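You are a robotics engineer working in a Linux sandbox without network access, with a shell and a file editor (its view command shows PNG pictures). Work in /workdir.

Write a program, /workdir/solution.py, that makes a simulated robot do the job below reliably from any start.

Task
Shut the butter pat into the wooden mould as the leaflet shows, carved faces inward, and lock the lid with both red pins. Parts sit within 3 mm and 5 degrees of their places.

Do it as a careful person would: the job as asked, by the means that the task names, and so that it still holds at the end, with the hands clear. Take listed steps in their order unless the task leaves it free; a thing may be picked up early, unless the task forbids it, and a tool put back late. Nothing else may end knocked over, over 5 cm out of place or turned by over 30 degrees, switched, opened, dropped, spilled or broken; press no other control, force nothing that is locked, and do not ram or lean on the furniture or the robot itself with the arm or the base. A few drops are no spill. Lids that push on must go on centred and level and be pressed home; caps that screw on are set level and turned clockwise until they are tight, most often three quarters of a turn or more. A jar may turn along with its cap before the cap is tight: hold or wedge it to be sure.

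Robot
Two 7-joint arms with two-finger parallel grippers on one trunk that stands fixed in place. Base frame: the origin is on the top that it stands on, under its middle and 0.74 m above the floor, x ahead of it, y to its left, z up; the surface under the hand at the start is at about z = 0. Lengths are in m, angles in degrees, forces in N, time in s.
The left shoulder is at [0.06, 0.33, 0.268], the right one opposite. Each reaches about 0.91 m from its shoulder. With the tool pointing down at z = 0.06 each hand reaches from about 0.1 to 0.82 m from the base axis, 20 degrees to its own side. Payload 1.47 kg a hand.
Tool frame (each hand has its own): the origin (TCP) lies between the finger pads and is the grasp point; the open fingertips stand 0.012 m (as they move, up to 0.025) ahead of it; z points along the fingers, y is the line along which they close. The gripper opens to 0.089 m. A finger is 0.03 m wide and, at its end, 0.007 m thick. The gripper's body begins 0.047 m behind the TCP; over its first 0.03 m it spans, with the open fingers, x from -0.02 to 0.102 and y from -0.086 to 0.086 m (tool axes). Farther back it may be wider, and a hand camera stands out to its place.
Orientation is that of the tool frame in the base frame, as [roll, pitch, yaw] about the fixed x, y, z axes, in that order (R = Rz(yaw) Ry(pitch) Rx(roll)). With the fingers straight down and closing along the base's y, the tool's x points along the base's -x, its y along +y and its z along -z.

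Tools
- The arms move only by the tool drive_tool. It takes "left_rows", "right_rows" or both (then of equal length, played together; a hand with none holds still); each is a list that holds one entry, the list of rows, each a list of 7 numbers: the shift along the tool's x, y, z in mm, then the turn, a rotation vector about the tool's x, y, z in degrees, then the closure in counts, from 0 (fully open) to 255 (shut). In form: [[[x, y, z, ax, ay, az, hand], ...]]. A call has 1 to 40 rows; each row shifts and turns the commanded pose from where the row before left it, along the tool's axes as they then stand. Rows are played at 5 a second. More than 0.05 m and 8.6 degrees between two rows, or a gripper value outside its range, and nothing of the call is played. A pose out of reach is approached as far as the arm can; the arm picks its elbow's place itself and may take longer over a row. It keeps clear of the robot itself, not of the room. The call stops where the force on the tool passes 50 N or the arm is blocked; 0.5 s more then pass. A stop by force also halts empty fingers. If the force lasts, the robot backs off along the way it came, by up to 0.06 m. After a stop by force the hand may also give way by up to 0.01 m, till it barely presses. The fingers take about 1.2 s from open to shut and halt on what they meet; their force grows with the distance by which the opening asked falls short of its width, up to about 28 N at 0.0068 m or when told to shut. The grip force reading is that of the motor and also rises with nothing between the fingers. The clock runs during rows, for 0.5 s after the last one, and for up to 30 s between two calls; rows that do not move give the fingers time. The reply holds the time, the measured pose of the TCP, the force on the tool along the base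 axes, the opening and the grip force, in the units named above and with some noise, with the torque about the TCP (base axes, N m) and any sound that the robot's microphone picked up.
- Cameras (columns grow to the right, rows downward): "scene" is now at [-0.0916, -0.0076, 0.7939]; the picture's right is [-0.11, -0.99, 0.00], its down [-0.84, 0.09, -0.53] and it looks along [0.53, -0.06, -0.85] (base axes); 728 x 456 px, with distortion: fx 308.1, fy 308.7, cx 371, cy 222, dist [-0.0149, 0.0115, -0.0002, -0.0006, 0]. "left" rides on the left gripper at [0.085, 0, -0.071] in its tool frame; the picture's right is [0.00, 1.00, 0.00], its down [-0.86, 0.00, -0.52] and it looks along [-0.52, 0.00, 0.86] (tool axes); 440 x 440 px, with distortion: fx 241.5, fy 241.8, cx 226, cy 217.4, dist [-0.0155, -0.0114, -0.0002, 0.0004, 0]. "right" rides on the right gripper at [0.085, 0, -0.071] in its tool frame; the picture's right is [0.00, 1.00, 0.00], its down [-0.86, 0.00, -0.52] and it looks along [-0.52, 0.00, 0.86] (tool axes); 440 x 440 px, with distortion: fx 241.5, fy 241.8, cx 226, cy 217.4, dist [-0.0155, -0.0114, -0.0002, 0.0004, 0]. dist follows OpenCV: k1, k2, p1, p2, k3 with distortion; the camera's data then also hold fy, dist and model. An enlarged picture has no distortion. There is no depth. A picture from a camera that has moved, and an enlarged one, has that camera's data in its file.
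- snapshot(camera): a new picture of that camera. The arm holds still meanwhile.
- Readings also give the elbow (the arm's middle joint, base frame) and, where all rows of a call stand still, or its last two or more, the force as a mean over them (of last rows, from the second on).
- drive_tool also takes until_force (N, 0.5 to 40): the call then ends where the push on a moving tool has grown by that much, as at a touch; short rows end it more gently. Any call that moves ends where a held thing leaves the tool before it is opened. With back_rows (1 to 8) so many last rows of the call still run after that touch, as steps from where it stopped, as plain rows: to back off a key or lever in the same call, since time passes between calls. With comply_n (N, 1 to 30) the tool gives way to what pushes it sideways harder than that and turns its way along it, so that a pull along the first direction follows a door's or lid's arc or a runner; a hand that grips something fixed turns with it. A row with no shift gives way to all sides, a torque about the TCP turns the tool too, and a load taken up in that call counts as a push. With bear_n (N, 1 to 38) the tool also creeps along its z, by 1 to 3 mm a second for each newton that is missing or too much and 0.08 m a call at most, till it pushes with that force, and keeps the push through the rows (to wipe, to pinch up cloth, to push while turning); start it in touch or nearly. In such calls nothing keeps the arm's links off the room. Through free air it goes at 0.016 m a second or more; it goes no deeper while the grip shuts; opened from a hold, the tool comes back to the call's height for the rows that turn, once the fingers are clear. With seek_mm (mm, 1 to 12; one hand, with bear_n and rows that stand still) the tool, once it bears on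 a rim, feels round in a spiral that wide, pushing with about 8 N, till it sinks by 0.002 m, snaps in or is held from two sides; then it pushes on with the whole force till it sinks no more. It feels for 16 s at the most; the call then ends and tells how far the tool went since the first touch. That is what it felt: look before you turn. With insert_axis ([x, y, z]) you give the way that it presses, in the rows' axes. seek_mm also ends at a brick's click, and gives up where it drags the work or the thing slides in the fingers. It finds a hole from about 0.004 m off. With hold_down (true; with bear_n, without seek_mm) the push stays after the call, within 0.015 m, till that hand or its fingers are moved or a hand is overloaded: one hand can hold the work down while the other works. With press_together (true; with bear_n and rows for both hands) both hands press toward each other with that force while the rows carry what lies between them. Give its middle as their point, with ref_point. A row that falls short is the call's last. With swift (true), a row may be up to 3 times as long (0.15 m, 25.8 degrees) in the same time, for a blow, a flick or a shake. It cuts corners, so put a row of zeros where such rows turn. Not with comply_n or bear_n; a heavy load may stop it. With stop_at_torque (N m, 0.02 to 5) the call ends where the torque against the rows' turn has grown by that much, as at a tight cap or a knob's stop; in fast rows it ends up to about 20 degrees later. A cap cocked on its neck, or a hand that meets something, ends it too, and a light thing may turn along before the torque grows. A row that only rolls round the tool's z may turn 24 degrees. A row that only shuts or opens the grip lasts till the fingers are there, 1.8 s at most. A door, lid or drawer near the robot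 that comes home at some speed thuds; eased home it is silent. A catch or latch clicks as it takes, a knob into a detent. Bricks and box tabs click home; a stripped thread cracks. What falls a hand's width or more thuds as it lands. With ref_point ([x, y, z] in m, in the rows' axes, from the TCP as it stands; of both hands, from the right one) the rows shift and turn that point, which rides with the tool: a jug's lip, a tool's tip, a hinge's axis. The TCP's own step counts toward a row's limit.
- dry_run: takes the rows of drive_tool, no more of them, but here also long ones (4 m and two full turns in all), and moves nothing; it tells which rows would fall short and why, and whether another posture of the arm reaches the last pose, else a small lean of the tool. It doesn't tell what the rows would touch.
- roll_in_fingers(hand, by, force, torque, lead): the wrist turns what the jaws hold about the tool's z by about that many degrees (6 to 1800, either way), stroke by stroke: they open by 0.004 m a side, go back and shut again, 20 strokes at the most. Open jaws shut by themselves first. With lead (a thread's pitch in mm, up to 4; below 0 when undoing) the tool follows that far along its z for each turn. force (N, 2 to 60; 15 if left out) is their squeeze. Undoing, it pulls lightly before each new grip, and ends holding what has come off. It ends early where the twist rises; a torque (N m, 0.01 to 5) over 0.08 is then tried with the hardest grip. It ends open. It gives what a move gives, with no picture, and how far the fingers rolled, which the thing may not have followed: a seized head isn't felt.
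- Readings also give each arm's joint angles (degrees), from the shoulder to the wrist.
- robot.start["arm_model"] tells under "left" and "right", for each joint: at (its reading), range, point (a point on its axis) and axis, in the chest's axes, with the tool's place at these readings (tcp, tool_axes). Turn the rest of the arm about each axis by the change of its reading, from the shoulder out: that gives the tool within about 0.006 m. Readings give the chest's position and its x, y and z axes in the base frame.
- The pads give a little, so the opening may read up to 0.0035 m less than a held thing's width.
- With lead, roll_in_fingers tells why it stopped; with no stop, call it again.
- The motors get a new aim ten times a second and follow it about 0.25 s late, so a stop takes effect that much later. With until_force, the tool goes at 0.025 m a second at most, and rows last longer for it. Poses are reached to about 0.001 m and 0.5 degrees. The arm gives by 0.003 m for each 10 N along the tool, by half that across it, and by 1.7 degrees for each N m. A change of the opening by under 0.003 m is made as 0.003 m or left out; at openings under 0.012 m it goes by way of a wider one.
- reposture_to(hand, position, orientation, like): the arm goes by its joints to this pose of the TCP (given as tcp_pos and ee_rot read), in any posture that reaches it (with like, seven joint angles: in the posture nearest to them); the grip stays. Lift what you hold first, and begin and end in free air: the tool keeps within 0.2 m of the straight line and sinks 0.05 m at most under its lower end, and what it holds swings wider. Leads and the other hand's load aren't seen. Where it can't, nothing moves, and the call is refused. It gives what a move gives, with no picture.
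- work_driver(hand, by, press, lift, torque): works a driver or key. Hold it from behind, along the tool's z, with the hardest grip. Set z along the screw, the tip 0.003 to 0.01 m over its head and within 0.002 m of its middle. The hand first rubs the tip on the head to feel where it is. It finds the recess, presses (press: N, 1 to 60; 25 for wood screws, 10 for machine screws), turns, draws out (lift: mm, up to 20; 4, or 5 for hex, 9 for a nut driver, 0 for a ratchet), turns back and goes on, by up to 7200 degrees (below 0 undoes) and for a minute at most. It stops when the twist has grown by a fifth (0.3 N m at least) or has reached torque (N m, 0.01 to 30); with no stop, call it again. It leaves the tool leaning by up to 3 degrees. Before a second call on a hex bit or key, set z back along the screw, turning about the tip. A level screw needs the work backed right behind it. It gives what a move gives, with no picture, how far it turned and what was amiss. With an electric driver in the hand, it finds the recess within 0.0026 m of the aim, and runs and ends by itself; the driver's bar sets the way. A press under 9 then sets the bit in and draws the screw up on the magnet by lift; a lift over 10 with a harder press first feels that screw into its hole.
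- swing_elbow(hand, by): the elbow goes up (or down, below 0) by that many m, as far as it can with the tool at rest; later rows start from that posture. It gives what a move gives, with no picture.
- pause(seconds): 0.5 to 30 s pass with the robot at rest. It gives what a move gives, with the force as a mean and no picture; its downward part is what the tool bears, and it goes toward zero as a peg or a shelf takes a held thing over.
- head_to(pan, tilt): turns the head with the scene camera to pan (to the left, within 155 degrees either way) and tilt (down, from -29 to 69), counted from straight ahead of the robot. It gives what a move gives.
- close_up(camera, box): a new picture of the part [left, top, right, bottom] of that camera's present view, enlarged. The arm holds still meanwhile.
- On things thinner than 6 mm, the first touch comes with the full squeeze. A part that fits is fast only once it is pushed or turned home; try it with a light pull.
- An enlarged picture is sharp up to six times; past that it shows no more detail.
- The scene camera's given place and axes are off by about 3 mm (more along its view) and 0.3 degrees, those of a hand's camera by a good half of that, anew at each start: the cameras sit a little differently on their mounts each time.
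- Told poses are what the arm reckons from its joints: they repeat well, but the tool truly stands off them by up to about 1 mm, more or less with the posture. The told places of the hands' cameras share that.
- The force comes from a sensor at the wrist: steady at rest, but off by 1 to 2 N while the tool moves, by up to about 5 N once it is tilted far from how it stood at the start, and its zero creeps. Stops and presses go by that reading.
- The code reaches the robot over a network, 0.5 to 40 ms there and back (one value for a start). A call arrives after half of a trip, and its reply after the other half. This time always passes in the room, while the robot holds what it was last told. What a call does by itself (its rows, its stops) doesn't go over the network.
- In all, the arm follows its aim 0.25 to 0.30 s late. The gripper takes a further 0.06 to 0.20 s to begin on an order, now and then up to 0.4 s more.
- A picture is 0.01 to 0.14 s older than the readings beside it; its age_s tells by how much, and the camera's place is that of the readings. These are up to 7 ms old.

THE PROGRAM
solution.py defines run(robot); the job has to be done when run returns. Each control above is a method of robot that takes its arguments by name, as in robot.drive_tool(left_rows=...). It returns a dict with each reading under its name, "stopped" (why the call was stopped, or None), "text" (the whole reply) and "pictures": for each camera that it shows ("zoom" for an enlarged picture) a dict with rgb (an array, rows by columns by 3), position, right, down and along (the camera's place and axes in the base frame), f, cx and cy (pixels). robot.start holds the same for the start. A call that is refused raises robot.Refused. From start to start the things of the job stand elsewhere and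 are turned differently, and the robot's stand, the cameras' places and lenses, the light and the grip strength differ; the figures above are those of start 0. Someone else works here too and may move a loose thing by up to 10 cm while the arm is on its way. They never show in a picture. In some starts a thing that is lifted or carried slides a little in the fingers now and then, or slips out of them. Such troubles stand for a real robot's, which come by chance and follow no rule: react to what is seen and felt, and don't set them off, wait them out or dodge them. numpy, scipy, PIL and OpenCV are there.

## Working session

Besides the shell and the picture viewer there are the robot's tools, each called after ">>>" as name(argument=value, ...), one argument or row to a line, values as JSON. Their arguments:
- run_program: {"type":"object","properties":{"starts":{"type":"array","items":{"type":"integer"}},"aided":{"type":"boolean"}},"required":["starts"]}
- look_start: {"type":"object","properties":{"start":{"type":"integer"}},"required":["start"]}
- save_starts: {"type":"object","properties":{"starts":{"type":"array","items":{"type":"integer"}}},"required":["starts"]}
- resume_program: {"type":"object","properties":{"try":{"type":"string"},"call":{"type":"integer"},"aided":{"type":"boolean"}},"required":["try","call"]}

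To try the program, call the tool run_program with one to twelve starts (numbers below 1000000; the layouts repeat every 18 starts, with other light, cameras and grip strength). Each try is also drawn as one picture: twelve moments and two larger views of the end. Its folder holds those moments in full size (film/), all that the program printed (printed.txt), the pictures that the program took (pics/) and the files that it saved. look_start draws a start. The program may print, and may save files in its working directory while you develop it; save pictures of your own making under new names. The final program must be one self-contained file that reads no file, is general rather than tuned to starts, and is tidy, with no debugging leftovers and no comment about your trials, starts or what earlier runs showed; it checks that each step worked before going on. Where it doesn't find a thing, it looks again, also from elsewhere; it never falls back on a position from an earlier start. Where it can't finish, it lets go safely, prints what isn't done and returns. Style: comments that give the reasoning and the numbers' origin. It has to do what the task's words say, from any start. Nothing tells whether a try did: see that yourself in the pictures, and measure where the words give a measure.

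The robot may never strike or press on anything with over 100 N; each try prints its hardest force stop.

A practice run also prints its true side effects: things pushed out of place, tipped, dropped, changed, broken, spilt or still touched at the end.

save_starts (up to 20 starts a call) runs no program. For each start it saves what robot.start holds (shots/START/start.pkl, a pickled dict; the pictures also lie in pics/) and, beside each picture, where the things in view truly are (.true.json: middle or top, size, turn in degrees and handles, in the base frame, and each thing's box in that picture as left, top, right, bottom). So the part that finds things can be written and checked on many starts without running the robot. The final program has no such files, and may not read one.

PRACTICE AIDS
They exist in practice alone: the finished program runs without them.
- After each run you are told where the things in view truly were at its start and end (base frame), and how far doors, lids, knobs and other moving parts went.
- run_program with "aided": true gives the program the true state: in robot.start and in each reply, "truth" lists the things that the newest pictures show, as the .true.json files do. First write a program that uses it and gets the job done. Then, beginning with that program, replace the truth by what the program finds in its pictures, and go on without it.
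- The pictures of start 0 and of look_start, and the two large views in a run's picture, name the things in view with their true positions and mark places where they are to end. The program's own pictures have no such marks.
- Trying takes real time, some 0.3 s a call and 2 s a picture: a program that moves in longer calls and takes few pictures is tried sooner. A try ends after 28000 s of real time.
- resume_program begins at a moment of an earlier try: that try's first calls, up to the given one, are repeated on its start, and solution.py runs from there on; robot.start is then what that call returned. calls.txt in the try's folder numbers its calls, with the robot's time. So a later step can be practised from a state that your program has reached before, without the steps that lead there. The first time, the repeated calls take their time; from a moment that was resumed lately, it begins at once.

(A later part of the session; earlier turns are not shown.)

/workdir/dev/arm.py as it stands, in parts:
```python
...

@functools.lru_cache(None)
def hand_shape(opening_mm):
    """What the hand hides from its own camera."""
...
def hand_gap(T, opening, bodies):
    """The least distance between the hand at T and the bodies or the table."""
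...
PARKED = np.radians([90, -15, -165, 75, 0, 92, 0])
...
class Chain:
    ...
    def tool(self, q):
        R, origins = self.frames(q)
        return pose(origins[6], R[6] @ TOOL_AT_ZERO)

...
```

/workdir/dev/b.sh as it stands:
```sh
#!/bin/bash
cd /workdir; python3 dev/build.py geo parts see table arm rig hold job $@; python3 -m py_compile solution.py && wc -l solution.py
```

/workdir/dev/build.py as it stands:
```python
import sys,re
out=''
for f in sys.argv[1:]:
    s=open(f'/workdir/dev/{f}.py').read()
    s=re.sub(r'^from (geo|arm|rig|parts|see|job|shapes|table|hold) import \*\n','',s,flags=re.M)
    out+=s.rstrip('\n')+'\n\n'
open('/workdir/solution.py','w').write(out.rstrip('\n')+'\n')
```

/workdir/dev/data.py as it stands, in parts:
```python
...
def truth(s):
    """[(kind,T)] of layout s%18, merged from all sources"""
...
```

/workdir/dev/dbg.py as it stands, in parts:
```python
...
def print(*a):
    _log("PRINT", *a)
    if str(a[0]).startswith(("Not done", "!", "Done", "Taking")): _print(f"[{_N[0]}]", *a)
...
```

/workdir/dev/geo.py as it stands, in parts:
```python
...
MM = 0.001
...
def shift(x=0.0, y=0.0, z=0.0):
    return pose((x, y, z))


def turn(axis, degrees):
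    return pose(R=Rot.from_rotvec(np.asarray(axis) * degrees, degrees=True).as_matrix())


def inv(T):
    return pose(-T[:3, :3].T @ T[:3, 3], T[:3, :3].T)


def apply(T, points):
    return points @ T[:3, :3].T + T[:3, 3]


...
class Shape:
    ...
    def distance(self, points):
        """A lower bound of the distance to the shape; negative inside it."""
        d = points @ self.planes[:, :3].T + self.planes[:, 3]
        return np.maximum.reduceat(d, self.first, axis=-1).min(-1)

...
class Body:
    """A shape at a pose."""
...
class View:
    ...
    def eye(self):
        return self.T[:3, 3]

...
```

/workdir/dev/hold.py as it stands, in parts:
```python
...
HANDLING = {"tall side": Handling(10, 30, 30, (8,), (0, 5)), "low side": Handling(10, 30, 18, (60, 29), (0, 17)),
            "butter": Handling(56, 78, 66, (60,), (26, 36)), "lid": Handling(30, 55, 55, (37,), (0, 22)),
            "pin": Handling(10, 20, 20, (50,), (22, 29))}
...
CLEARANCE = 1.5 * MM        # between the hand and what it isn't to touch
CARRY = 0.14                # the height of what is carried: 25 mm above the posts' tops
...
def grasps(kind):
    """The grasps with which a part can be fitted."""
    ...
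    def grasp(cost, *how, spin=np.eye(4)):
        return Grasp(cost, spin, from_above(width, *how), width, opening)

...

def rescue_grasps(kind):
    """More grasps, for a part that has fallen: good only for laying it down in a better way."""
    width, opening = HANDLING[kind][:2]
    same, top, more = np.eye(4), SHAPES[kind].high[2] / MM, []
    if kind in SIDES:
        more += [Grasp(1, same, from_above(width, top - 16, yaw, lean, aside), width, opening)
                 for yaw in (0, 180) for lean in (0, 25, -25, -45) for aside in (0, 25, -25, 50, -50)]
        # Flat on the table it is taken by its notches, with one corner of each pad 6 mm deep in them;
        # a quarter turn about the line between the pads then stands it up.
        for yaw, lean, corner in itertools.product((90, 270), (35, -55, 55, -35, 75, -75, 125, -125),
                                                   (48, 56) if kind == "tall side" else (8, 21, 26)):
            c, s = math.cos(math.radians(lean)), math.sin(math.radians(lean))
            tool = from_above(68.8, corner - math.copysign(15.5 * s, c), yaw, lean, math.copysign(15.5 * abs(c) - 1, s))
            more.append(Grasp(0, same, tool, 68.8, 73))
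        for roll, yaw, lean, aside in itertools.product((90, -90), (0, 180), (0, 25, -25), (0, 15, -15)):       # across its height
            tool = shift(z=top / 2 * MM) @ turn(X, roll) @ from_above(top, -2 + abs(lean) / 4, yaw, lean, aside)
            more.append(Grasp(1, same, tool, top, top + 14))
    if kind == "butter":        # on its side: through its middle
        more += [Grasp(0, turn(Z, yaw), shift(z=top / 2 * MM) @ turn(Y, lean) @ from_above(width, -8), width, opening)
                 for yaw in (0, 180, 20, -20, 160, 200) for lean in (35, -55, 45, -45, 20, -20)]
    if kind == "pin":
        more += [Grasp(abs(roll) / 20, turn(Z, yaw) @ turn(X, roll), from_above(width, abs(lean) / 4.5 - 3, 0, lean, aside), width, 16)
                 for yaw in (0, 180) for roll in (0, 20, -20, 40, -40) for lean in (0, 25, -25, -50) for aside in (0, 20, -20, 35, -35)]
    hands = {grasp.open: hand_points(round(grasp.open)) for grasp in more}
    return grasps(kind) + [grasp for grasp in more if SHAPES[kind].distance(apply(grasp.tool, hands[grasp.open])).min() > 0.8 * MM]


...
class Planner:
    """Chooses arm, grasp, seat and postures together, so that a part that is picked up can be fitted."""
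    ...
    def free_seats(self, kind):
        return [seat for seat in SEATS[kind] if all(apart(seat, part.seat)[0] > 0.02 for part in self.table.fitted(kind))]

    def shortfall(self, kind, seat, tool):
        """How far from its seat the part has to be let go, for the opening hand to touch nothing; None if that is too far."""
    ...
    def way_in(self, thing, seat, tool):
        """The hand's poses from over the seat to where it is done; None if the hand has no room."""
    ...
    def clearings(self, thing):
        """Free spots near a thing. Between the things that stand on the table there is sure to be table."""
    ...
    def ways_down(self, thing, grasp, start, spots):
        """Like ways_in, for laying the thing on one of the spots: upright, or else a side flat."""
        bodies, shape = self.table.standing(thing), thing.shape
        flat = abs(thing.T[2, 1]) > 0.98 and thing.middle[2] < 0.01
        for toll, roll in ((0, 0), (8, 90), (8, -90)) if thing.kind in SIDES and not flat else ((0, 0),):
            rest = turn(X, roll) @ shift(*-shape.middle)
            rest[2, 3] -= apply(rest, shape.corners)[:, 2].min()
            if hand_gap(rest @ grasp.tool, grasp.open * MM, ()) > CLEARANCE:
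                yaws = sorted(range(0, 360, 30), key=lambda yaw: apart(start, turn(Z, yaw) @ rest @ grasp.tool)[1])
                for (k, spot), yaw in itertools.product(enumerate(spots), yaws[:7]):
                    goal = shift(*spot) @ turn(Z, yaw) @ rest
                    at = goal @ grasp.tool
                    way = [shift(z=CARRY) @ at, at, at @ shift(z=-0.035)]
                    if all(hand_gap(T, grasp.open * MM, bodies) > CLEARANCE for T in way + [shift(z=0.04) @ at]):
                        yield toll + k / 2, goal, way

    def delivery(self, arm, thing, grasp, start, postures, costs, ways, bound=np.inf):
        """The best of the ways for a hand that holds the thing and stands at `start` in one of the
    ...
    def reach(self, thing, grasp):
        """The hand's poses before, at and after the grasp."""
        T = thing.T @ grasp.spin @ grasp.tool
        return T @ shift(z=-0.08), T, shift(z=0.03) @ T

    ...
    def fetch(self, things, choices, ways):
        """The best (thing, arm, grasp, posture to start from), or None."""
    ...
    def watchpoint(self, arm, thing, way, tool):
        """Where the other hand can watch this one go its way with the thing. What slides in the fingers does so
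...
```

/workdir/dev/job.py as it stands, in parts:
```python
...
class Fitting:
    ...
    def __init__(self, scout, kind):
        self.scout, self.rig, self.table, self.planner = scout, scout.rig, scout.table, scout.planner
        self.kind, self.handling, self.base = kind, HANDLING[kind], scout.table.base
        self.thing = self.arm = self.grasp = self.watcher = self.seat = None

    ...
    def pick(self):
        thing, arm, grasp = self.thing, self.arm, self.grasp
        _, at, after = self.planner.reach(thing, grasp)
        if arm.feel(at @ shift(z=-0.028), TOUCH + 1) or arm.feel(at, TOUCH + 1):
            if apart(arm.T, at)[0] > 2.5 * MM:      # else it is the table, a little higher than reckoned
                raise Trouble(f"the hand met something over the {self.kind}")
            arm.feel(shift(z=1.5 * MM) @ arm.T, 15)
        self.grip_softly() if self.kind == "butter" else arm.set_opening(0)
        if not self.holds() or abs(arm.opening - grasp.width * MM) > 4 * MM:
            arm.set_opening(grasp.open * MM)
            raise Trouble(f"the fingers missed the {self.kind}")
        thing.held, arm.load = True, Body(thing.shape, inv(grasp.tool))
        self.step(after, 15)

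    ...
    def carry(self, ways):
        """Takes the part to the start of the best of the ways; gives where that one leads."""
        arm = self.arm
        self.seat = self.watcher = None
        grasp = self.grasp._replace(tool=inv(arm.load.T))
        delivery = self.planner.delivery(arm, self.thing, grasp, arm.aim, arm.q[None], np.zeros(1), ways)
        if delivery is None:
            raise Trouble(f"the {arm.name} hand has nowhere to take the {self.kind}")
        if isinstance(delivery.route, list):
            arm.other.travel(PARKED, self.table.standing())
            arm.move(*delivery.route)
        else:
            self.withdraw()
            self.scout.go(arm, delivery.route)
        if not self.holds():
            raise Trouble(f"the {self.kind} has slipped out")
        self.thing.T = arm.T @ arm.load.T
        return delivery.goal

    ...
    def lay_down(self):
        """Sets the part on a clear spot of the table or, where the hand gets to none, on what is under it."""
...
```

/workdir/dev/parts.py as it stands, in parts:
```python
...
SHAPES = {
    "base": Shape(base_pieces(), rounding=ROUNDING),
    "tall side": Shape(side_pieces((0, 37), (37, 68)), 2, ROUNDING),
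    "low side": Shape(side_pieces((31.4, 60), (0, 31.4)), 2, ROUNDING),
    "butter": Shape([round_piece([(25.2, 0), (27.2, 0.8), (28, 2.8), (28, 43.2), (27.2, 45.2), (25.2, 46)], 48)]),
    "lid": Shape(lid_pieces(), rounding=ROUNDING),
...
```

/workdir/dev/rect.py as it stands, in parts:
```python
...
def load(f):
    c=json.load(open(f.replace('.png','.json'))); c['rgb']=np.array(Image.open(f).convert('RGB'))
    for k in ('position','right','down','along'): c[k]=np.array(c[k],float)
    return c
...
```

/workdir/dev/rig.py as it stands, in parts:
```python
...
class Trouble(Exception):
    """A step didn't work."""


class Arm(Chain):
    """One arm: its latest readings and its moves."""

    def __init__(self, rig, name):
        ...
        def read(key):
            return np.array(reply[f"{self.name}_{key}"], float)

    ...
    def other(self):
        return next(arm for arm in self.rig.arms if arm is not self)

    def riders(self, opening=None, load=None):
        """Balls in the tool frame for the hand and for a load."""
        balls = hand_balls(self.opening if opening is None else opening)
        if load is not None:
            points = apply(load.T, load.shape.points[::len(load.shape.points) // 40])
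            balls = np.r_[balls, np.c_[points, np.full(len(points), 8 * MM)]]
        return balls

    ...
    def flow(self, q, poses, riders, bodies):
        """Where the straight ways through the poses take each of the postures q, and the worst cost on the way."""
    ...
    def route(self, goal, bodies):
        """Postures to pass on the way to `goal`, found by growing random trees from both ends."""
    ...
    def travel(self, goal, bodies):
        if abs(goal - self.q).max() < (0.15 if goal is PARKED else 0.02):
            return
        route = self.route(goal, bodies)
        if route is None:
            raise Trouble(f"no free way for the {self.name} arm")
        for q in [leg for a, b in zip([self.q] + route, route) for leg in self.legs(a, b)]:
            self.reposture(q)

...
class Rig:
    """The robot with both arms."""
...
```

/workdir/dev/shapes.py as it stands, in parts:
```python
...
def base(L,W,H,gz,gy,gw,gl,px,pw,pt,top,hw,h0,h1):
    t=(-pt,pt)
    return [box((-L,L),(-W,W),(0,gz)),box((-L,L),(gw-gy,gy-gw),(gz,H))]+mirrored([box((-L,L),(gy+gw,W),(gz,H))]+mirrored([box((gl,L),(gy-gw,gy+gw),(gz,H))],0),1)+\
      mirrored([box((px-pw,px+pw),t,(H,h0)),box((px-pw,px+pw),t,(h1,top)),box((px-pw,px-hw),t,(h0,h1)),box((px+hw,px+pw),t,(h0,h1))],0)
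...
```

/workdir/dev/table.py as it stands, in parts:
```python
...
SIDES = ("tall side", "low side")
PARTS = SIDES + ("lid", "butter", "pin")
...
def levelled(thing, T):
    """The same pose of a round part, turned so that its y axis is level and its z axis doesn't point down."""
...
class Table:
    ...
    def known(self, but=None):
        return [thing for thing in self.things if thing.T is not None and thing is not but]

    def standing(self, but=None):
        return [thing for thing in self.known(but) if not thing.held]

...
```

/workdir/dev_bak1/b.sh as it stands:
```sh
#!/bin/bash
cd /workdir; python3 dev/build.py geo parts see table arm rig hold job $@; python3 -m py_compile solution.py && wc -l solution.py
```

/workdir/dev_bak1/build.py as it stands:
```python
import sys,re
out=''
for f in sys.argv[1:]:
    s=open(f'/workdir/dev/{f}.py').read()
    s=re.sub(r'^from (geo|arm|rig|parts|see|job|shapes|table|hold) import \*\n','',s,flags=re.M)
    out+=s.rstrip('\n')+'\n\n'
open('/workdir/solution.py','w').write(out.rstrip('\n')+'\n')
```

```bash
            raise Trouble(f"the {self.kind} isn't where it should be")
        thing.T = found.T

    def sight(self, close=True):
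        """Measures how the part lies in the fingers. The pads hold it centred and square
        between them, if it is flat; along them it may have slid and turned."""
        arm = self.arm
        self.thing.T = arm.T @ arm.load.T
        play = spread((4, 1, 4), (0.7, 4, 0.7) if self.kind in SIDES else (2, 4, 3)).reshape(2, 3)
        slides = [arm.T[:3, :3] @ np.array([x, 0, z]) * MM for x in (-12, -6, 0, 6, 12) for z in (-6, 0, 6, 12)]
        self.measure(self.views(close), np.sqrt(play ** 2 @ arm.load.T[:3, :3] ** 2).ravel(), slides)
        arm.load.T = inv(arm.T) @ self.thing.T

    @property
    def way(self):
        """The direction in which the part goes in."""
        return (self.base.T @ self.seat)[:3, 0] if self.kind == "pin" else -self.base.T[:3, 2]

    def miss(self):
        """From the part's middle to where that is to be."""
        T = self.arm.T @ self.arm.load.T if self.thing.held else self.thing.T
        return apply(self.base.T @ self.seat - T, self.thing.shape.middle)

    def left(self):
        """How far the part still has to go."""
        return self.miss() @ self.way

    def aside(self):
        """How far it is beside its way."""
        return np.linalg.norm(np.cross(self.miss(), self.way))

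    # ----- putting it in

    def hand(self, distance, nudge=(0, 0)):
        """The hand's pose that puts the part that far from its seat."""
        seat = self.seat @ (shift(0, *nudge) if self.kind == "pin" else shift(*nudge))
        return self.base.T @ off_seat(self.kind, seat, distance) @ inv(self.arm.load.T)

    def onward(self, distance):
        return shift(*(distance * self.way)) @ self.arm.aim

    def shortfall(self):
        short = self.planner.shortfall(self.kind, self.seat, inv(self.arm.load.T))
        if short is None:
            raise Trouble(f"the {self.kind} has slid too far in the fingers")
        return short

    def pass_gate(self, gate):
        """Takes aim just before the part meets an edge, and creeps 5 mm past it."""
        for nudge in NUDGES:
            self.step(self.hand(gate + 10 * MM))
            self.sight()
            self.step(self.hand(gate + 7 * MM, nudge))
            if not self.step(self.hand(max(self.shortfall(), gate - 5 * MM), nudge), creep=True):
                return
            self.step(self.onward(-4 * MM), 15)
        raise Trouble(f"the {self.kind} keeps catching on an edge")

    def insert(self):
        gates = np.array(self.handling.gates) * MM
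        self.sight(close=False)
        self.step(self.base.T @ over_seat(self.kind, self.seat) @ inv(self.arm.load.T))
        for force in (TOUCH + 1, TOUCH + 4, TOUCH + 8):
            for gate in gates:
                self.pass_gate(gate)
            short = self.shortfall()
            if self.kind == "butter":       # nothing guides it, so it is steered all the way
                self.step(self.hand(short), creep=True)
            else:                           # aimed past the seat, it ends with a touch
                self.step(self.onward(self.left() - (short or -1.5 * MM)), force)
            self.sight()
            if self.left() < self.shortfall() + 2 * MM and self.aside() < 2 * MM:
                return
            gates = gates[-1:]
            self.step(self.onward(self.left() - gates[0] - 5 * MM), 15)
        raise Trouble(f"the {self.kind} doesn't go in")

    # ----- once it is let go

    def over_butter(self, yaw, height):
        """The shut hand, upright, with its fingertips that far over the butter's top."""
        return shift(*self.thing.middle[:2], self.base.T[2, 3] + height) @ from_above(0, 18 + 46, yaw)

    def come_back(self):
        """Brings a shut hand to a pin or the butter that isn't quite in its place."""
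        if self.kind == "pin":
            pushes = [self.base.T @ self.seat @ pusher(back) for back in (self.left() + 7 * MM, 0)]
            ways = [[shift(z=0.07) @ pushes[0]] + pushes]
        else:
            ways = [[self.over_butter(yaw, height) for height in (0.08, 0)] for yaw in range(0, 360, 45)]
        found = self.planner.errand(ways)
        if found is None:
            raise Trouble(f"no hand can reach the {self.kind}")
        self.arm, posture, way = found
        self.arm.set_opening(0)
        self.scout.go(self.arm, posture)
        self.views(False)       # tells where the base is by this hand's reckoning
        self.watch(way, inv(self.thing.T) @ way[1])

    def push_pin(self):
        """Pushes the pin home with the edge of the shut fingers, and measures it after each push."""
        arm, back, error, ended = self.arm, self.left(), 0, None

        def hand(back):
            return self.base.T @ self.seat @ shift(error) @ pusher(back)

        def behind(T):
            return (hand(0) - T)[:3, 3] @ self.way

        arm.feel(self.onward(max(-0.015, behind(arm.aim) - back - 7 * MM)), TOUCH)      # level, till it is off the lid's ear
        if arm.feel(hand(back + 7 * MM), TOUCH + 1):
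            raise Trouble("the hand met something behind the pin")
        arm.set_opening(0)
        for force in (TOUCH, TOUCH, TOUCH, TOUCH + 1, TOUCH + 2, TOUCH + 4):
            # It tips over the edge of the lid's ear, 15 mm before the post's middle, till its tip has used up 2.1 mm of play.
            sag = (back > 15 * MM) * 2.1 * MM / min(47 * MM - back, 21 * MM)
            self.thing.T = self.base.T @ self.seat @ shift(-15 * MM, 0, -0.9 * MM) @ turn(Y, -math.degrees(sag)) @ shift(15 * MM - back)
            self.measure(self.views(True), spread((4, 1, 1.5), 3), [d * MM * self.way for d in (-9, -6, -3, 3, 6, 9)])
            back = self.left()
            if back < 1.2 * MM:
                return
            if ended is not None:       # the fingers weren't where they were thought to be, unless the mould went along
                error += np.clip(back - behind(ended), 0, 2 * MM)
            stopped = any(arm.feel(hand(to), force) for to in [back + 3 * MM] + [10 * MM] * int(back > 10 * MM) + [0])
            ended, back = None if stopped else arm.T, min(back, behind(arm.T))
            arm.feel(self.onward(-5 * MM), 15)

    def centre_butter(self):
        """The butter may skid as it lands. The shut fingertips drag it back by its top, with less than half of what would dent it."""
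        arm = self.arm
        arm.set_opening(0)
        for height in (0.04, 5 * MM):
            if arm.feel(self.over_butter(heading(arm.T), height), TOUCH):
                raise Trouble("the hand met something over the butter")
        arm.drag(self.miss() * [1, 1, 0], 3)

    def finish(self):
        """Brings the part the rest of the way, takes the hand away and checks the result."""
        if self.kind == "pin":
            self.push_pin()
        for drags_left in (4, 3, 2, 1, 0):
            self.withdraw()
            offsets = np.array(box((-5, 0, 5), (-5, 0, 5), (0, 8))) * MM
            self.measure(self.views(True), spread((3, 3, 2), 2), offsets)
            if self.kind != "butter" or self.aside() < 1.5 * MM or self.left() > 8 * MM or not drags_left:
                break
            self.centre_butter()
        distance, angle = misfit(self.thing, self.base.T @ self.seat)
        if not np.less((distance, angle), IN_PLACE).all():
            raise Trouble(f"the {self.kind} sits {distance / MM:.0f} mm and {angle:.0f} degrees off its place")

    def withdraw(self):
        """Straight up, till the fingertips and what they hold are clear of the mould's 118 mm."""
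        arm = self.arm
        if arm.load and self.kind == "pin" and self.seat is not None:
            arm.feel(self.onward(min(0, self.left() - 0.06)), 12)
        lowest = apply(arm.T @ arm.load.T, arm.load.shape.corners)[:, 2].min() if arm.load else arm.T[2, 3] - 0.025
        if lowest < 0.14:
            arm.feel(shift(z=min(0.03, 0.14 - lowest)) @ arm.aim, 12)
        if lowest < 0.11:
            arm.feel(shift(z=0.11 - lowest) @ arm.aim, 12)

    # ----- after a mishap

    def lay_down(self):
        """Sets the part on a clear spot of the table or, where the hand gets to none, on what is under it."""
        arm, planner = self.arm, self.planner
        try:
            self.carry(functools.partial(planner.ways_down, spots=planner.clearings(self.thing)))
        except Trouble:
            if not self.holds():
                raise
        lowest = apply(arm.aim @ arm.load.T, self.thing.shape.corners)[:, 2].min()
        if not self.step(shift(z=min(0, 0.015 - lowest)) @ arm.aim):
            self.step(shift(z=-0.025) @ arm.aim)
        self.let_go(self.grasp.open)
        arm.feel(arm.aim @ shift(z=-0.035), TOUCH + 1)

    def clear_hand(self):
        """Leaves the hand empty and clear of everything."""
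        if self.arm is None:
            return
        if self.thing.held and self.holds():
            self.withdraw()
            self.lay_down()
        elif self.thing.held:
            self.let_go(self.grasp.width + 2)
        self.withdraw()

    def recover(self):
        """Finds out what has become of the part and of the others."""
        thing, scout = self.thing, self.scout
        self.clear_hand()
        self.arm = None
        if thing is not None and thing.seat is None:
            self.table.lose(thing)
            scout.retrieve(thing)
            self.thing = None
        scout.survey()
        scout.review()


# ---------------------------------------------------------------------------------------------
# The job
# ---------------------------------------------------------------------------------------------

GOES = 12       # mishaps are rare, and a fallen part may take three goes


def to_do(table):
    """The kinds of the parts that aren't fitted, in the leaflet's order."""
    return [thing.kind for kind in ORDER for thing in table.things if thing.kind == kind and thing.seat is None]


def run(robot):
    rig, table = Rig(robot), Table()
    scout, fitting = Scout(rig, table, Planner(rig, table)), None
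    for _ in range(GOES):
        try:
            fitting.recover() if fitting else scout.begin()
            while to_do(table):
                fitting = Fitting(scout, to_do(table)[0])
                fitting.run()
            if scout.review():
                scout.park()
                print("Done: the mould is shut and locked.")
                return
        except Trouble as trouble:
            print(f"Taking stock again, as {trouble}.")
    for step in (fitting.clear_hand, scout.park) if fitting else ():
        with contextlib.suppress(Trouble):
            step()
    print(f"Not done: {', '.join(to_do(table)) or 'the last check'}.")
EOF
sed -i 's/^import collections$/import collections\nimport contextlib/' geo.py
python3 - <<'EOF'
s=open('/workdir/dev/dbg.py').read()
s=s.replace('("Not done", "!", "Done")','("Not done", "!", "Done", "Taking")')
s=s.replace('seat=f.seat, home=f.home))','seat=f.seat, grasp=f.grasp and tuple(f.grasp)))')
s=s.replace('"views", "go", "find", "park")','"views", "go", "find", "park", "over_butter", "watch", "let_go", "deliver", "inspect")')
s=s.replace('if name in ("survey", "search", "read_faces"):','if name in ("retrieve",): _log("      found", _p(a[0].T), a[0].faced)\n        if name in ("review",): _log("      review", r, *[_v(t.seat) for t in self.table.fitted()[-2:]])\n        if name in ("survey", "search"):')
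s=s.replace('if name in ("check",) or name == "measure"','if name == "measure"')
open('/workdir/dev/dbg.py','w').write(s)
s=open('/workdir/dev/rs.py').read()
s=s.replace('f.seat, f.home = d["seat"], d["home"]','f.seat, f.grasp = d["seat"], d.get("grasp") and Grasp(*d["grasp"])')
open('/workdir/dev/rs.py','w').write(s)
s=open('/workdir/dev/ev.py').read()
s=s.replace("f.seat,f.home=d['seat'],d['home']","f.seat,f.grasp=d['seat'],d.get('grasp') and Grasp(*d['grasp'])")
open('/workdir/dev/ev.py','w').write(s)
EOF
cd /workdir; dev/b.sh dbg; python3 -m pyflakes solution.py 2>/dev/null | head; cat dev/f3.py dev/p2.py dev/data.py
```

```text
2300 solution.py
from f1 import *; from table import *
for s in map(int,sys.argv[1:]):
    v=scene(s);t0=time.time();tb=Table();tb.survey(v,*TABLE);tr=truth(s);line=''
    for t in tb.things:
        if t.T is None: line+=f' {t.kind[:4]}:NONE';continue
        c=[T for k,T in tr if k==t.kind]
        if not c: line+=f' {t.kind[:4]}:?';continue
        T=min(c,key=lambda T:np.linalg.norm((T-t.T)[:2,3]));p=KINDS[t.kind][0];d=np.linalg.norm((T-t.T)[:2,3])*1000;a=abs((heading(T)-heading(t.T)+p/2)%p-p/2)
        line+=f' {t.kind[:4]}:{d:.0f}/{a:.0f}'+('!!' if d>12 or a>5 else '')+('' if t.kind not in SIDES else '?' if not t.faced else '-' if apart(T,t.T)[1]>90 else '+')
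    print(s,round(time.time()-t0),line,flush=True)
from data import *; from hold import *
class Fake:
    def __init__(s,n): s.start=pickle.load(open(f'/workdir/shots/{n}/start.pkl','rb'))
def setup(s):
    rig=Rig(Fake(s));tb=Table()
    for k,T in truth(s):
        t=next(t for t in tb.things if t.kind==k and t.T is None);t.T=T@turn(Z,180) if k in SIDES else T;t.faced=True
    for a in rig.arms: a.q=PARKED;a.T=a.tool(PARKED);a.opening=.03
    pts=np.concatenate([t.corners for t in tb.known()]+[[a.shoulder for a in rig.arms]])[:,:2]
    rig.area=pts.min(0)-.05,pts.max(0)+.05
    return rig,tb
def plan_all(rig,tb):
    P=Planner(rig,tb);line=''
    for k in ['tall side']*2+['low side']*2+['butter','lid','pin','pin']:
        t0=time.time()
        try:
            th,arm,g,q=P.fetch([t for t in tb.things if t.kind==k and t.seat is None]);t1=time.time()
            poses=P.reach(th,g);q,c=arm.flow(q[None],poses,arm.riders(.03),tb.standing(th));arm.q=q[0];arm.T=poses[-1];arm.opening=HANDLING[k].width*MM
            arm.load=Body(th.shape,inv(g.tool));th.held=True
            d=P.delivery(arm,th,g.tool,arm.T,q,np.zeros(1))
            arm.q=arm.flow(q,[arm.T]+d.route,arm.riders(),tb.standing())[0][0] if isinstance(d.route,list) else d.route;arm.T=arm.tool(arm.q);arm.other.q=PARKED
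            t2=time.time();w=P.watchpoint(arm,th,d.seat);ws='NOWATCH'
            if w:
                cam=w[0].tool(w[1])@w[0].lens;v=cam[:3,3]-(tb.base.T@d.seat)[:3,3]
                ws=f'w{math.degrees(math.acos(abs(unit(v[:2])@unit(arm.T[:2,1])))):.0f}'+('' if w[0].route(w[1],tb.standing()) else 'NOROUTE')
            line+=f' {k[:3]}:{arm.name[0]} g{g.cost:.1f} p{c[0]:.1f} d{d.cost:.1f}{"" if isinstance(d.route,list) else "JOINT"} {ws} {t1-t0:.0f}+{time.time()-t2:.0f}s|'
            th.seat=d.seat;th.T=tb.base.T@d.seat;th.held=False;arm.load=None;arm.opening=.03
        except Trouble as e:
            line+=f' {k[:3]}:FAIL|';th=next(t for t in tb.things if t.kind==k and t.seat is None);th.seat=P.free_seats(k)[0];th.T=tb.base.T@th.seat
    return line
if __name__=='__main__':
  for s in map(int,sys.argv[1:]): print(s,plan_all(*setup(s)),flush=True)
import sys,glob,pickle,time; sys.path.insert(0,'/workdir/dev')
import numpy as np
from mont import mont
np.set_printoptions(precision=2,suppress=True,linewidth=170)
def survey(s): return pickle.load(open(glob.glob(f'/workdir/runs/00[67]_start{s}/log.pkl')[0],'rb'))
from parts import *
KIND={'butter mould base':'base','tall carved side':'tall side','low carved side':'low side','butter pat':'butter','mould lid':'lid','locking pin':'pin','slotted rack':'rack','butter board':'board','butter mould leaflet':'leaflet'}
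import json
def truth(s):
    """[(kind,T)] of layout s%18, merged from all sources"""
    th=list(survey(36+s%18)[1])
    for c in ('scene','left','right'): th+=json.load(open(f'/workdir/shots/{s%18}/pics/000_{c}.true.json'))['things']
    out=[]
    for t in th:
        k=KIND.get(t['name'])
        if not k: continue
        c=np.array(t['centre']);T=shift(*c)@turn(Z,t['yaw']+(90 if k=='pin' else 0))@shift(*-SHAPES[k].middle)
        if k=='leaflet': T[2,3]=0
        if not any(k==k2 and np.linalg.norm(T2[:3,3]-T[:3,3])<.02 for k2,T2 in out): out.append((k,T))
    if not any(k=='board' for k,_ in out):
        p=sorted([T for k,T in out if k=='pin'],key=lambda T:(inv(T@turn(Z,-90))[0,3]),reverse=True)[0]
        out.append(('board',p@turn(Z,-90)@shift(-.02,.065,-.027)))
    return out
```

```bash
cd /workdir/dev; python3 - <<'EOF'
s=open('hold.py').read()
old='''    return grasps(kind) + [grasp for grasp in more if SHAPES[kind].distance(apply(grasp.tool, hands[grasp.open])).min() > 0.8 * MM]
'''
new='''    return grasps(kind) + [grasp for grasp in more if all(SHAPES[kind].distance(apply(grasp.tool @ shift(z=-back), hands[grasp.open])).min() > 0.8 * MM
                                                          for back in (0, 4 * MM, 10 * MM))]
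'''
assert old in s
s=s.replace(old,new).replace("def rescue_grasps(kind):","@functools.lru_cache(None)\ndef rescue_grasps(kind):")
open('hold.py','w').write(s)
EOF
cat > p2.py <<'EOF'
from data import *; from hold import *
class Fake:
    def __init__(s,n): s.start=pickle.load(open(f'/workdir/shots/{n}/start.pkl','rb'))
def setup(s):
    rig=Rig(Fake(s));tb=Table()
    for k,T in truth(s):
        t=next(t for t in tb.things if t.kind==k and t.T is None);t.T=T@turn(Z,180) if k in SIDES else T;t.faced=True
    for a in rig.arms: a.q=PARKED;a.T=a.tool(PARKED);a.opening=.03
    pts=np.concatenate([t.corners for t in tb.known()]+[[a.shoulder for a in rig.arms]])[:,:2]
    rig.area=pts.min(0)-.05,pts.max(0)+.05
    return rig,tb
def plan_all(rig,tb):
    P=Planner(rig,tb);line=''
    for k in ['tall side']*2+['low side']*2+['butter','lid','pin','pin']:
        t0=time.time()
        plan=P.fetch([t for t in tb.things if t.kind==k and t.seat is None],grasps(k),P.ways_in);t1=time.time()
        if plan:
            th,arm,g,q=plan
            poses=P.reach(th,g);q,c=arm.flow(q[None],poses,arm.riders(.03),tb.standing(th));arm.q=q[0];arm.T=poses[-1];arm.opening=HANDLING[k].width*MM
            arm.load=Body(th.shape,inv(g.tool));th.held=True
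            d=P.delivery(arm,th,g,arm.T,q,np.zeros(1),P.ways_in);way=P.way_in(th,d.goal,g.tool)
            arm.q=arm.flow(q,[arm.T]+d.route,arm.riders(),tb.standing())[0][0] if isinstance(d.route,list) else d.route;arm.T=arm.tool(arm.q);arm.other.q=PARKED
            t2=time.time();w=P.watchpoint(arm,th,way,g.tool);ws='NOWATCH'
            if w: ws='' if w[0].route(w[1],tb.standing()) else 'NOROUTE'
            spots=P.clearings(th);dn=P.delivery(arm,th,g,arm.T,arm.q[None],np.zeros(1),functools.partial(P.ways_down,spots=spots))
            line+=f' {k[:3]}:{arm.name[0]} g{g.cost:.1f} d{d.cost:.0f}{"" if isinstance(d.route,list) else "J"} s{P.shortfall(k,d.goal,g.tool)*1e3:.0f} {ws} {t1-t0:.0f}s {len(spots)}{"" if dn else "NODOWN"}|'
            th.seat=d.goal;th.T=tb.base.T@d.goal;th.held=False;arm.load=None;arm.opening=.03
        else:
            line+=f' {k[:3]}:FAIL|';th=next(t for t in tb.things if t.kind==k and t.seat is None);th.seat=P.free_seats(k)[0];th.T=tb.base.T@th.seat
    return line
if __name__=='__main__':
  for s in map(int,sys.argv[1:]): print(s,plan_all(*setup(s)),flush=True)
EOF
cd /workdir; export OMP_NUM_THREADS=1 OPENBLAS_NUM_THREADS=1; (timeout 560 python3 dev/p2.py 0 1 2 3 4 5 6 7 8 > /tmp/a.txt 2>&1 & timeout 560 python3 dev/p2.py 9 10 11 12 13 14 15 16 17 > /tmp/b.txt 2>&1; wait); cat /tmp/a.txt /tmp/b.txt
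```

```text
0  tal:l g0.0 d1 s0  1s 4| tal:r g2.0 d1 s0  1s 4| low:r g0.0 d0 s0  1s 4| low:l g0.0 d1 s0  1s 4| but:r g1.5 d1 s30  10s 4| lid:l g1.0 d1 s0  0s 4| pin:r g2.2 d1 s24  2s 4| pin:r g2.8 d1 s24  1s 4|
1  tal:l g0.0 d1 s0  1s 4| tal:r g2.0 d1 s0  1s 4| low:r g0.0 d1 s0  1s 4| low:l g0.5 d10J s15  0s 4| but:l g0.0 d2 s26  14s 4| lid:l g1.0 d1 s0  2s 3| pin:l g1.0 d2 s24  3s 4| pin:l g2.2 d2 s24  3s 4|
2  tal:l g2.0 d1 s0  1s 4| tal:r g2.0 d1 s0  1s 4| low:r g0.0 d1 s0  1s 4| low:r g2.0 d3 s0  1s 4| but:l g0.0 d2 s26  22s 4| lid:r g1.0 d0 s0  2s 3| pin:l g0.0 d1 s23  2s 4NODOWN| pin:l g0.0 d3 s23  6s 4NODOWN|
3  tal:l g0.0 d2 s0  1s 4| tal:l g0.0 d7J s0  1s 4| low:l g0.0 d1 s0  1s 4| low:l g0.0 d3 s0  1s 4| but:l g0.0 d2 s26  19s 4| lid:r g0.0 d1 s0  1s 4| pin:l g0.0 d1 s23  1s 4NODOWN| pin:l g0.8 d3 s23  5s 4NODOWN|
4  tal:r g0.0 d1 s0  1s 4| tal:l g2.0 d1 s0  1s 4| low:l g0.0 d0 s0  0s 4| low:l g0.0 d2 s0  0s 4| but:r g1.5 d1 s30  9s 4| lid:l g2.0 d0 s0  2s 4| pin:r g2.2 d1 s24  2s 4| pin:r g2.8 d1 s24  2s 4|
5  tal:l g2.0 d1 s0  2s 4| tal:l g0.0 d4 s0  1s 4| low:r g0.0 d1 s0  1s 4| low:l g0.0 d1 s0  1s 4| but:l g0.0 d2 s26  24s 4| lid:r g1.0 d0 s0  1s 4| pin:l g0.0 d1 s23  3s 4NODOWN| pin:r g1.2 d1 s23  9s 4NODOWN|
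6  tal:r g0.0 d1 s0  1s 4| tal:l g2.0 d1 s0  1s 4| low:l g0.0 d0 s0  0s 4| low:l g0.0 d1 s0  1s 4| but:r g1.5 d1 s30  9s 4| lid:l g1.0 d1 s0  1s 2| pin:r g2.2 d1 s24  3s 4| pin:r g2.8 d1 s24  2s 4|
7  tal:l g0.0 d1 s0  0s 4| tal:r g2.0 d1 s0  1s 4| low:r g0.0 d1 s0  1s 4| low:r g0.0 d1 s0  1s 4| but:l g0.0 d0 s26  3s 4| lid:l g0.0 d1 s0  0s 4| pin:l g0.0 d1 s23  1s 4NODOWN| pin:l g0.0 d2 s23  2s 4NODOWN|
8  tal:r g0.0 d1 s0  2s 4| tal:l g2.0 d1 s0  1s 4| low:l g0.0 d0 s0  0s 4| low:l g0.0 d1 s0  0s 4| but:r g0.0 d0 s26  1s 4| lid:l g1.0 d0 s0  1s 4| pin:r g0.8 d1 s23  2s 4NODOWN| pin:r g2.8 d1 s24  2s 4|
9  tal:l g0.0 d1 s0  0s 4| tal:r g2.0 d1 s0  1s 4| low:l g0.0 d1 s0  1s 4| low:r g2.0 d0 s0  1s 4| but:l g1.5 d1 s30  9s 4| lid:r g0.0 d1 s0  0s 4| pin:l g0.0 d1 s23  4s 4NODOWN| pin:l g0.0 d2 s23  3s 4NODOWN|
10  tal:l g0.0 d1 s0  1s 4| tal:r g2.0 d1 s0  1s 4| low:r g0.0 d1 s0  1s 4| low:l g0.0 d1 s0  1s 4| but:l g1.5 d1 s30  6s 4| lid:r g0.0 d1 s0  1s 4| pin:l g0.0 d1 s23  1s 4NODOWN| pin:l g0.0 d2 s23  3s 4NODOWN|
11  tal:r g0.0 d1 s0  1s 2| tal:l g0.0 d0 s0  0s 1| low:r g0.0 d0 s0  0s 1| low:l g0.0 d1 s0  1s 1| but:r g0.0 d1 s26  6s 4| lid:l g0.0 d1 s0  1s 0NODOWN| pin:r g2.2 d1 s24  2s 4| pin:r g2.8 d1 s24  1s 4|
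12  tal:l g0.0 d1 s0  1s 4| tal:r g2.0 d1 s0  1s 4| low:r g0.0 d1 s0  1s 4| low:l g0.0 d10J s0  0s 4| but:l g1.5 d1 s30  12s 4| lid:r g1.0 d1 s0  1s 4| pin:l g1.0 d2 s24  4s 4| pin:l g1.2 d2 s23  7s 4NODOWN|
13  tal:l g0.0 d0 s0  1s 4| tal:l g0.0 d1 s0  1s 4| low:r g0.0 d0 s0  1s 4| low:l g0.0 d1 s0  1s 4| but:r g0.0 d2 s26  10s 4| lid:r g1.0 d1 s0  1s 1| pin:r g0.0 d0 s23  1s 4NODOWN| pin:r g0.0 d2 s23  2s 4NODOWN|
14  tal:r g0.0 d1 s0  1s 4| tal:l g2.0 d1 s0  1s 4| low:l g0.0 d0 s0  0s 4| low:l g0.0 d1 s0  0s 4| but:r g0.0 d1 s26  3s 4| lid:l g1.0 d0 s0  1s 3| pin:r g1.8 d1 s24  3s 4| pin:r g2.8 d1 s24  2s 4|
15  tal:r g2.0 d0 s0  2s 4| tal:l g2.0 d1 s0  1s 4| low:r g0.0 d1 s0  1s 4| low:r g2.0 d2 s0  1s 4| but:l g1.5 d2 s30  13s 4| lid:r g0.0 d0 s0  0s 4| pin:l g0.0 d1 s23  3s 4NODOWN| pin:r g1.2 d1 s23  12s 4NODOWN|
16  tal:l g0.0 d1 s0  0s 4| tal:r g2.0 d1 s0  1s 4| low:r g0.0 d0 s0  1s 4| low:l g0.0 d1 s0  1s 4| but:l g0.0 d1 s26  9s 4| lid:r g1.0 d0 s0  1s 3| pin:l g0.0 d1 s23  1s 4NODOWN| pin:l g1.0 d3 s24  3s 4|
17  tal:l g0.0 d0 s0  1s 2| tal:l g0.0 d4 s0  2s 2| low:l g0.0 d1 s0  1s 2| low:r g0.0 d1 s0  1s 2| but:r g3.0 d3 s34  9s 4| lid:r g1.0 d1 s0  2s 2| pin:r g0.0 d3 s23  11s 4NODOWN| pin:r g2.2 d5 s24  7s 4|
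```

```bash
cd /workdir/dev; python3 - <<'EOF'
s=open('hold.py').read()
old='''            if hand_gap(rest @ grasp.tool, grasp.open * MM, ()) > CLEARANCE:
'''
new='''            fall = max(0, 1.1 * CLEARANCE - hand_gap(rest @ grasp.tool, grasp.open * MM, ()))       # where the fingers meet the table first
            if fall < 6 * MM * (thing.kind == "pin") + 0.1 * MM:
'''
assert old in s
s=s.replace(old,new).replace("goal = shift(*spot) @ turn(Z, yaw) @ rest","goal = shift(*spot[:2], fall) @ turn(Z, yaw) @ rest")
open('hold.py','w').write(s)
s=open('job.py').read()
old=s[s.index('    def lay_down(self):'):s.index("        lowest = apply(arm.aim @ arm.load.T, self.thing.shape.corners)")]
new='''    def lay_down(self):
        """Sets the part on a clear spot of the table, else where it was taken from, else on what is under it."""
        arm, spots = self.arm, self.planner.clearings(self.thing)

        def ways(thing, grasp, start):
            yield from self.planner.ways_down(thing, grasp, start, spots)
            yield 20, self.home, [shift(z=CARRY) @ self.home @ grasp.tool, self.home @ grasp.tool]

        with contextlib.suppress(NoWay):
            self.carry(ways)
'''
s=s.replace(old,new)
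s=s.replace('''            raise Trouble(f"the {arm.name} hand has nowhere to take the {self.kind}")''','''            raise NoWay(f"the {arm.name} hand has nowhere to take the {self.kind}")''')
s=s.replace("self.thing = self.arm = self.grasp = self.watcher = self.seat = None","self.thing = self.arm = self.grasp = self.home = self.watcher = self.seat = None")
s=s.replace("        thing.held, arm.load = True, Body(thing.shape, inv(grasp.tool))\n","        thing.held, arm.load, self.home = True, Body(thing.shape, inv(grasp.tool)), thing.T @ grasp.spin\n")
open('job.py','w').write(s)
s=open('rig.py').read()
s=s.replace('''    """A step didn't work."""
''','''    """A step didn't work."""


class NoWay(Trouble):
    """No move was found that gets there."""
''').replace('raise Trouble(f"no free way','raise NoWay(f"no free way')
open('rig.py','w').write(s)
s=open('dbg.py').read()
s=s.replace("seat=f.seat, grasp=","seat=f.seat, home=f.home, grasp=");open('dbg.py','w').write(s)
s=open('rs.py').read()
s=s.replace('f.seat, f.grasp =','f.home = d.get("home"); f.seat, f.grasp =');open('rs.py','w').write(s)
EOF
cat > p3.py <<'EOF'
from p2 import *
ORD=['tall side']*2+['low side']*2+['butter','lid','pin','pin']
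def case(s,step,att,rng,onbase=False):
    rig,tb=setup(s);P=Planner(rig,tb)
    for k in ORD[:step]:
        th=next(t for t in tb.things if t.kind==k and t.seat is None);th.seat=P.free_seats(k)[0];th.T=tb.base.T@th.seat
    k=ORD[step];th=next(t for t in tb.things if t.kind==k and t.seat is None)
    for _ in range(3000):
        u=rng.random();p=th.middle*u+tb.base.middle*(1-u)+rng.normal(0,.04,3) if not onbase else tb.base.middle+rng.normal(0,.02,3)
        rest=turn(Z,rng.random()*360)@att@shift(*-th.shape.middle);rest[2,3]-=apply(rest,th.shape.corners)[:,2].min()
        T=shift(p[0],p[1],.018*onbase)@rest;pts=apply(T,th.shape.points)
        if all(o.shape.distance(apply(inv(o.T),pts+.002*Z)).min()>.0005 for o in tb.standing(th)): break
    else: return 'nospot'
    th.T=levelled(th,T);th.fallen=True;t0=time.time()
    near=min(o.shape.distance(apply(inv(o.T),pts)).min() for o in tb.standing(th))
    plan=P.fetch([th],grasps(k),P.ways_in)
    if plan: return f'direct({time.time()-t0:.0f}s)'
    spots=P.clearings(th);ways=functools.partial(P.ways_down,spots=spots)
    plan=P.fetch([th],rescue_grasps(k),ways)
    if not plan: return f'NONE(gap{near*1e3:.0f} sp{len(spots)} {time.time()-t0:.0f}s)'
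    th,arm,g,q=plan;poses=P.reach(th,g);q,c=arm.flow(q[None],poses,arm.riders(.03),tb.standing(th))
    d=P.delivery(arm,th,g,poses[-1],q,np.zeros(1),ways)
    return f'rescue(w{g.width:.0f} up{d.goal[2,2]:.0f} d{d.cost:.0f}{"" if isinstance(d.route,list) else "J"} {time.time()-t0:.0f}s)'
rng=np.random.default_rng(int(sys.argv[1]))
CASES=dict(tallflat=(0,turn(X,90),False),tallflatbase=(0,turn(X,90),True),lowflat=(2,turn(X,-90),False),tallup=(1,np.eye(4),False),butterside=(4,turn(Y,90),False),butterup=(4,np.eye(4),False),lidup=(5,np.eye(4),False),pin=(6,np.eye(4),False))
print({k:len(rescue_grasps(k)) for k in PARTS})
for name in sys.argv[2:]:
    step,att,ob=CASES[name];print(name,*[f'{s}:{case(s,step,att,rng,ob)}' for s in (0,1,2,3,7,11,13,17)],flush=True)
EOF
cd /workdir; export OMP_NUM_THREADS=1 OPENBLAS_NUM_THREADS=1; (timeout 570 python3 dev/p3.py 0 tallflat tallflatbase lowflat tallup > /tmp/a.txt 2>&1 & timeout 570 python3 dev/p3.py 1 pin lidup butterside butterup > /tmp/b.txt 2>&1; wait); cat /tmp/a.txt /tmp/b.txt
```

```text
{'tall side': 106, 'low side': 122, 'lid': 20, 'butter': 84, 'pin': 308}
tallflat 0:rescue(w69 up1 d1 3s) 1:rescue(w69 up1 d1 3s) 2:NONE(gap2 sp4 0s) 3:rescue(w69 up1 d1 4s) 7:rescue(w69 up1 d1 4s) 11:NONE(gap2 sp1 1s) 13:rescue(w69 up1 d1 4s) 17:NONE(gap29 sp2 2s)
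tallflatbase 0:NONE(gap-1 sp4 0s) 1:rescue(w68 up0 d8 2s) 2:rescue(w68 up0 d8 2s) 3:rescue(w69 up0 d9 6s) 7:rescue(w69 up1 d1 2s) 11:rescue(w68 up0 d8 1s) 13:rescue(w69 up1 d1 3s) 17:rescue(w68 up0 d9 2s)
lowflat 0:NONE(gap9 sp4 2s) 1:NONE(gap15 sp4 1s) 2:NONE(gap3 sp4 1s) 3:rescue(w69 up1 d2 3s) 7:NONE(gap9 sp4 1s) 11:NONE(gap2 sp1 1s) 13:rescue(w69 up1 d1 1s) 17:rescue(w69 up1 d1 2s)
tallup 0:direct(0s) 1:direct(0s) 2:direct(0s) 3:direct(1s) 7:direct(0s) 11:direct(0s) 13:direct(0s) 17:direct(1s)
{'tall side': 106, 'low side': 122, 'lid': 20, 'butter': 84, 'pin': 308}
pin 0:direct(1s) 1:direct(2s) 2:NONE(gap2 sp4 1s) 3:direct(2s) 7:direct(0s) 11:rescue(w10 up1 d0 1s) 13:direct(1s) 17:direct(0s)
lidup 0:direct(0s) 1:direct(0s) 2:direct(0s) 3:direct(0s) 7:direct(0s) 11:direct(0s) 13:direct(1s) 17:direct(2s)
butterside 0:NONE(gap8 sp4 0s) 1:rescue(w56 up1 d1 1s) 2:NONE(gap12 sp4 0s) 3:rescue(w56 up1 d1 3s) 7:NONE(gap37 sp4 0s) 11:NONE(gap7 sp4 0s) 13:rescue(w56 up1 d7J 4s) 17:NONE(gap1 sp4 0s)
butterup 0:direct(0s) 1:direct(14s) 2:direct(1s) 3:direct(3s) 7:direct(5s) 11:direct(1s) 13:direct(8s) 17:direct(2s)
```

```bash
cd /workdir; dev/b.sh dbg; grep -l "left the tool\|slipped" runs/*/log.txt; for f in $(grep -l "left the tool\|slipped" runs/*/log.txt); do echo $f; grep -v "  fit " $f | grep -B4 -m1 "left the tool\|slipped" | cut -c1-200; done
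```

```text
2309 solution.py
runs/010_start0/log.txt
runs/010_start3/log.txt
runs/012_start54/log.txt
runs/012_start56/log.txt
runs/013_start54/log.txt
runs/014_start54/log.txt
runs/016_start54/log.txt
runs/017_start55/log.txt
runs/010_start0/log.txt
[187 242s]     TEXT left joints allow a turn about the tool's z of: [280.0, -130.0]
[188 243s]     drive l 6 (197.1,-112.1,105.4 y5.7 t22.2) F[-0.4  1.2 -0.5] o9.9 g27.8 
[188 243s]     TEXT left joints allow a turn about the tool's z of: [290.0, -120.0]
[188 243s] == bring low side
[189 249s]     drive l 36 (330.7,-113.8,205.7 y-121.7 t22.1) F[ 0.1 -0.3 -1.3] o0.0 g22.2 stopped in row 24 (left hand): the held thing left the tool; the commanded pose is now the measured one
runs/010_start3/log.txt
[364 510s]     TEXT right joints allow a turn about the tool's z of: [320.0, -80.0]
[365 511s]     drive r 6 (387.4,-281.7,96.3 y157.2 t0.1) F[-0.1  0.3 -1.1] o30.0 g28.3 
[365 511s]     TEXT right joints allow a turn about the tool's z of: [320.0, -80.0]
[365 511s] == bring lid
[366 515s]     drive r 22 (328.3,-25.4,195.8 y121.4 t0.1) F[ 0.1  0.  -0.1] o0.0 g17.6 stopped in row 15 (right hand): the held thing left the tool; the commanded pose is now the measured one
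runs/012_start54/log.txt
[254 318s]     drive r 6 (726.8,-207.2,90.0 y0.0 t15.4) F[0.3 0.3 0.4] o77.5 g0.1  
[256 318s] == pick butter 
[257 319s]     drive r 2 (728.6,-207.1,83.3 y0.0 t15.4) F[0.5 0.  0.2] o77.5 g0.1  
[258 320s]     drive r 6 (735.7,-207.5,55.4 y0.0 t15.4) F[0.2 0.2 0.3] o77.5 g0.0  
[259 323s]     drive r 1 (735.7,-207.7,56.3 y0.0 t15.4) F[0.4 0.2 0.5] o52.1 g19.9 stopped in row 1 (right hand): the held thing left the tool; the commanded pose is now the measured one 
runs/012_start56/log.txt
[90 118s] == measure tall side   
[90 118s]   slid [-0.58  0.57  1.62  0.24 -0.22 -0.1 ] off seat [ -1.37  -0.11 132.03   0.46   0.25  -0.17] m0.90
[91 120s]     drive r 1 (249.3,184.8,202.7 y-174.4 t20.2) F[ 0.6 -0.2 -0.6] o4.9 g1.1  
[92 121s]     pause r 0 (249.2,184.8,202.5 y-174.4 t20.2) F[ 0.6 -0.2 -0.6] o0.0 g22.8  
[92 121s] TROUBLE in insert the tall side has slipped out
runs/013_start54/log.txt
[257 319s]     pause r 0 (726.7,-207.1,89.9 y0.0 t15.4) F[0.3 0.3 0.2] o77.5 g0.0  
[257 321s]     drive r 7 (736.3,-207.1,56.1 y0.0 t15.4) F[ 0.2  0.1 -0.1] o77.5 g0.0  
[258 323s]     drive r 1 (736.1,-207.3,56.4 y0.0 t15.4) F[-0.1  0.   0.8] o52.1 g19.8 stopped in row 1 (right hand): the held thing left the tool; the commanded pose is now the measured one 
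runs/014_start54/log.txt
[257 319s]     pause r 0 (726.9,-207.0,90.2 y0.0 t15.4) F[0.3 0.2 0.4] o77.5 g0.1  
[257 321s]     drive r 7 (736.0,-207.2,55.8 y0.0 t15.4) F[0.3 0.2 0.3] o77.5 g0.1  
[258 323s]     drive r 1 (736.0,-207.5,56.8 y0.0 t15.4) F[-0.1  0.   1.2] o52.1 g19.3 stopped in row 1 (right hand): the held thing left the tool; the commanded pose is now the measured one 
runs/016_start54/log.txt
[257 319s]     pause r 0 (726.9,-207.0,90.2 y0.0 t15.4) F[0.3 0.3 0.4] o77.5 g0.1  
[257 321s]     drive r 7 (736.0,-207.2,55.8 y0.0 t15.4) F[0.3 0.2 0.3] o77.5 g0.1  
[258 323s]     drive r 1 (736.0,-207.5,56.8 y0.0 t15.4) F[0.1 0.  1.1] o52.1 g19.3 stopped in row 1 (right hand): the held thing left the tool; the commanded pose is now the measured one 
runs/017_start55/log.txt
[530 579s]     drive l 7 (206.5,-199.1,72.8 y0.0 t44.9) F[ 0.5  0.  -0.3] o78.0 g0.1  
[531 580s]     drive l 1 (206.5,-199.1,72.7 y0.0 t44.9) F[ 0.4  0.  -0.2] o58.8 g0.2  
[532 581s]     drive l 1 (206.5,-199.1,72.8 y0.0 t44.9) F[0.3 0.2 0. ] o54.3 g2.4  
[533 583s]     pause r 0 (187.5,-850.4,369.8 y-75.5 t4.0) F[0.3 0.1 0.1] o18.5 g0.1  
[534 584s]     drive l 3 (208.1,-200.5,84.3 y0.1 t44.9) F[ 0.6  0.1 -0.2] o52.8 g0.0 stopped in row 3 (left hand): the held thing left the tool; the commanded pose is now the measured one 
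```

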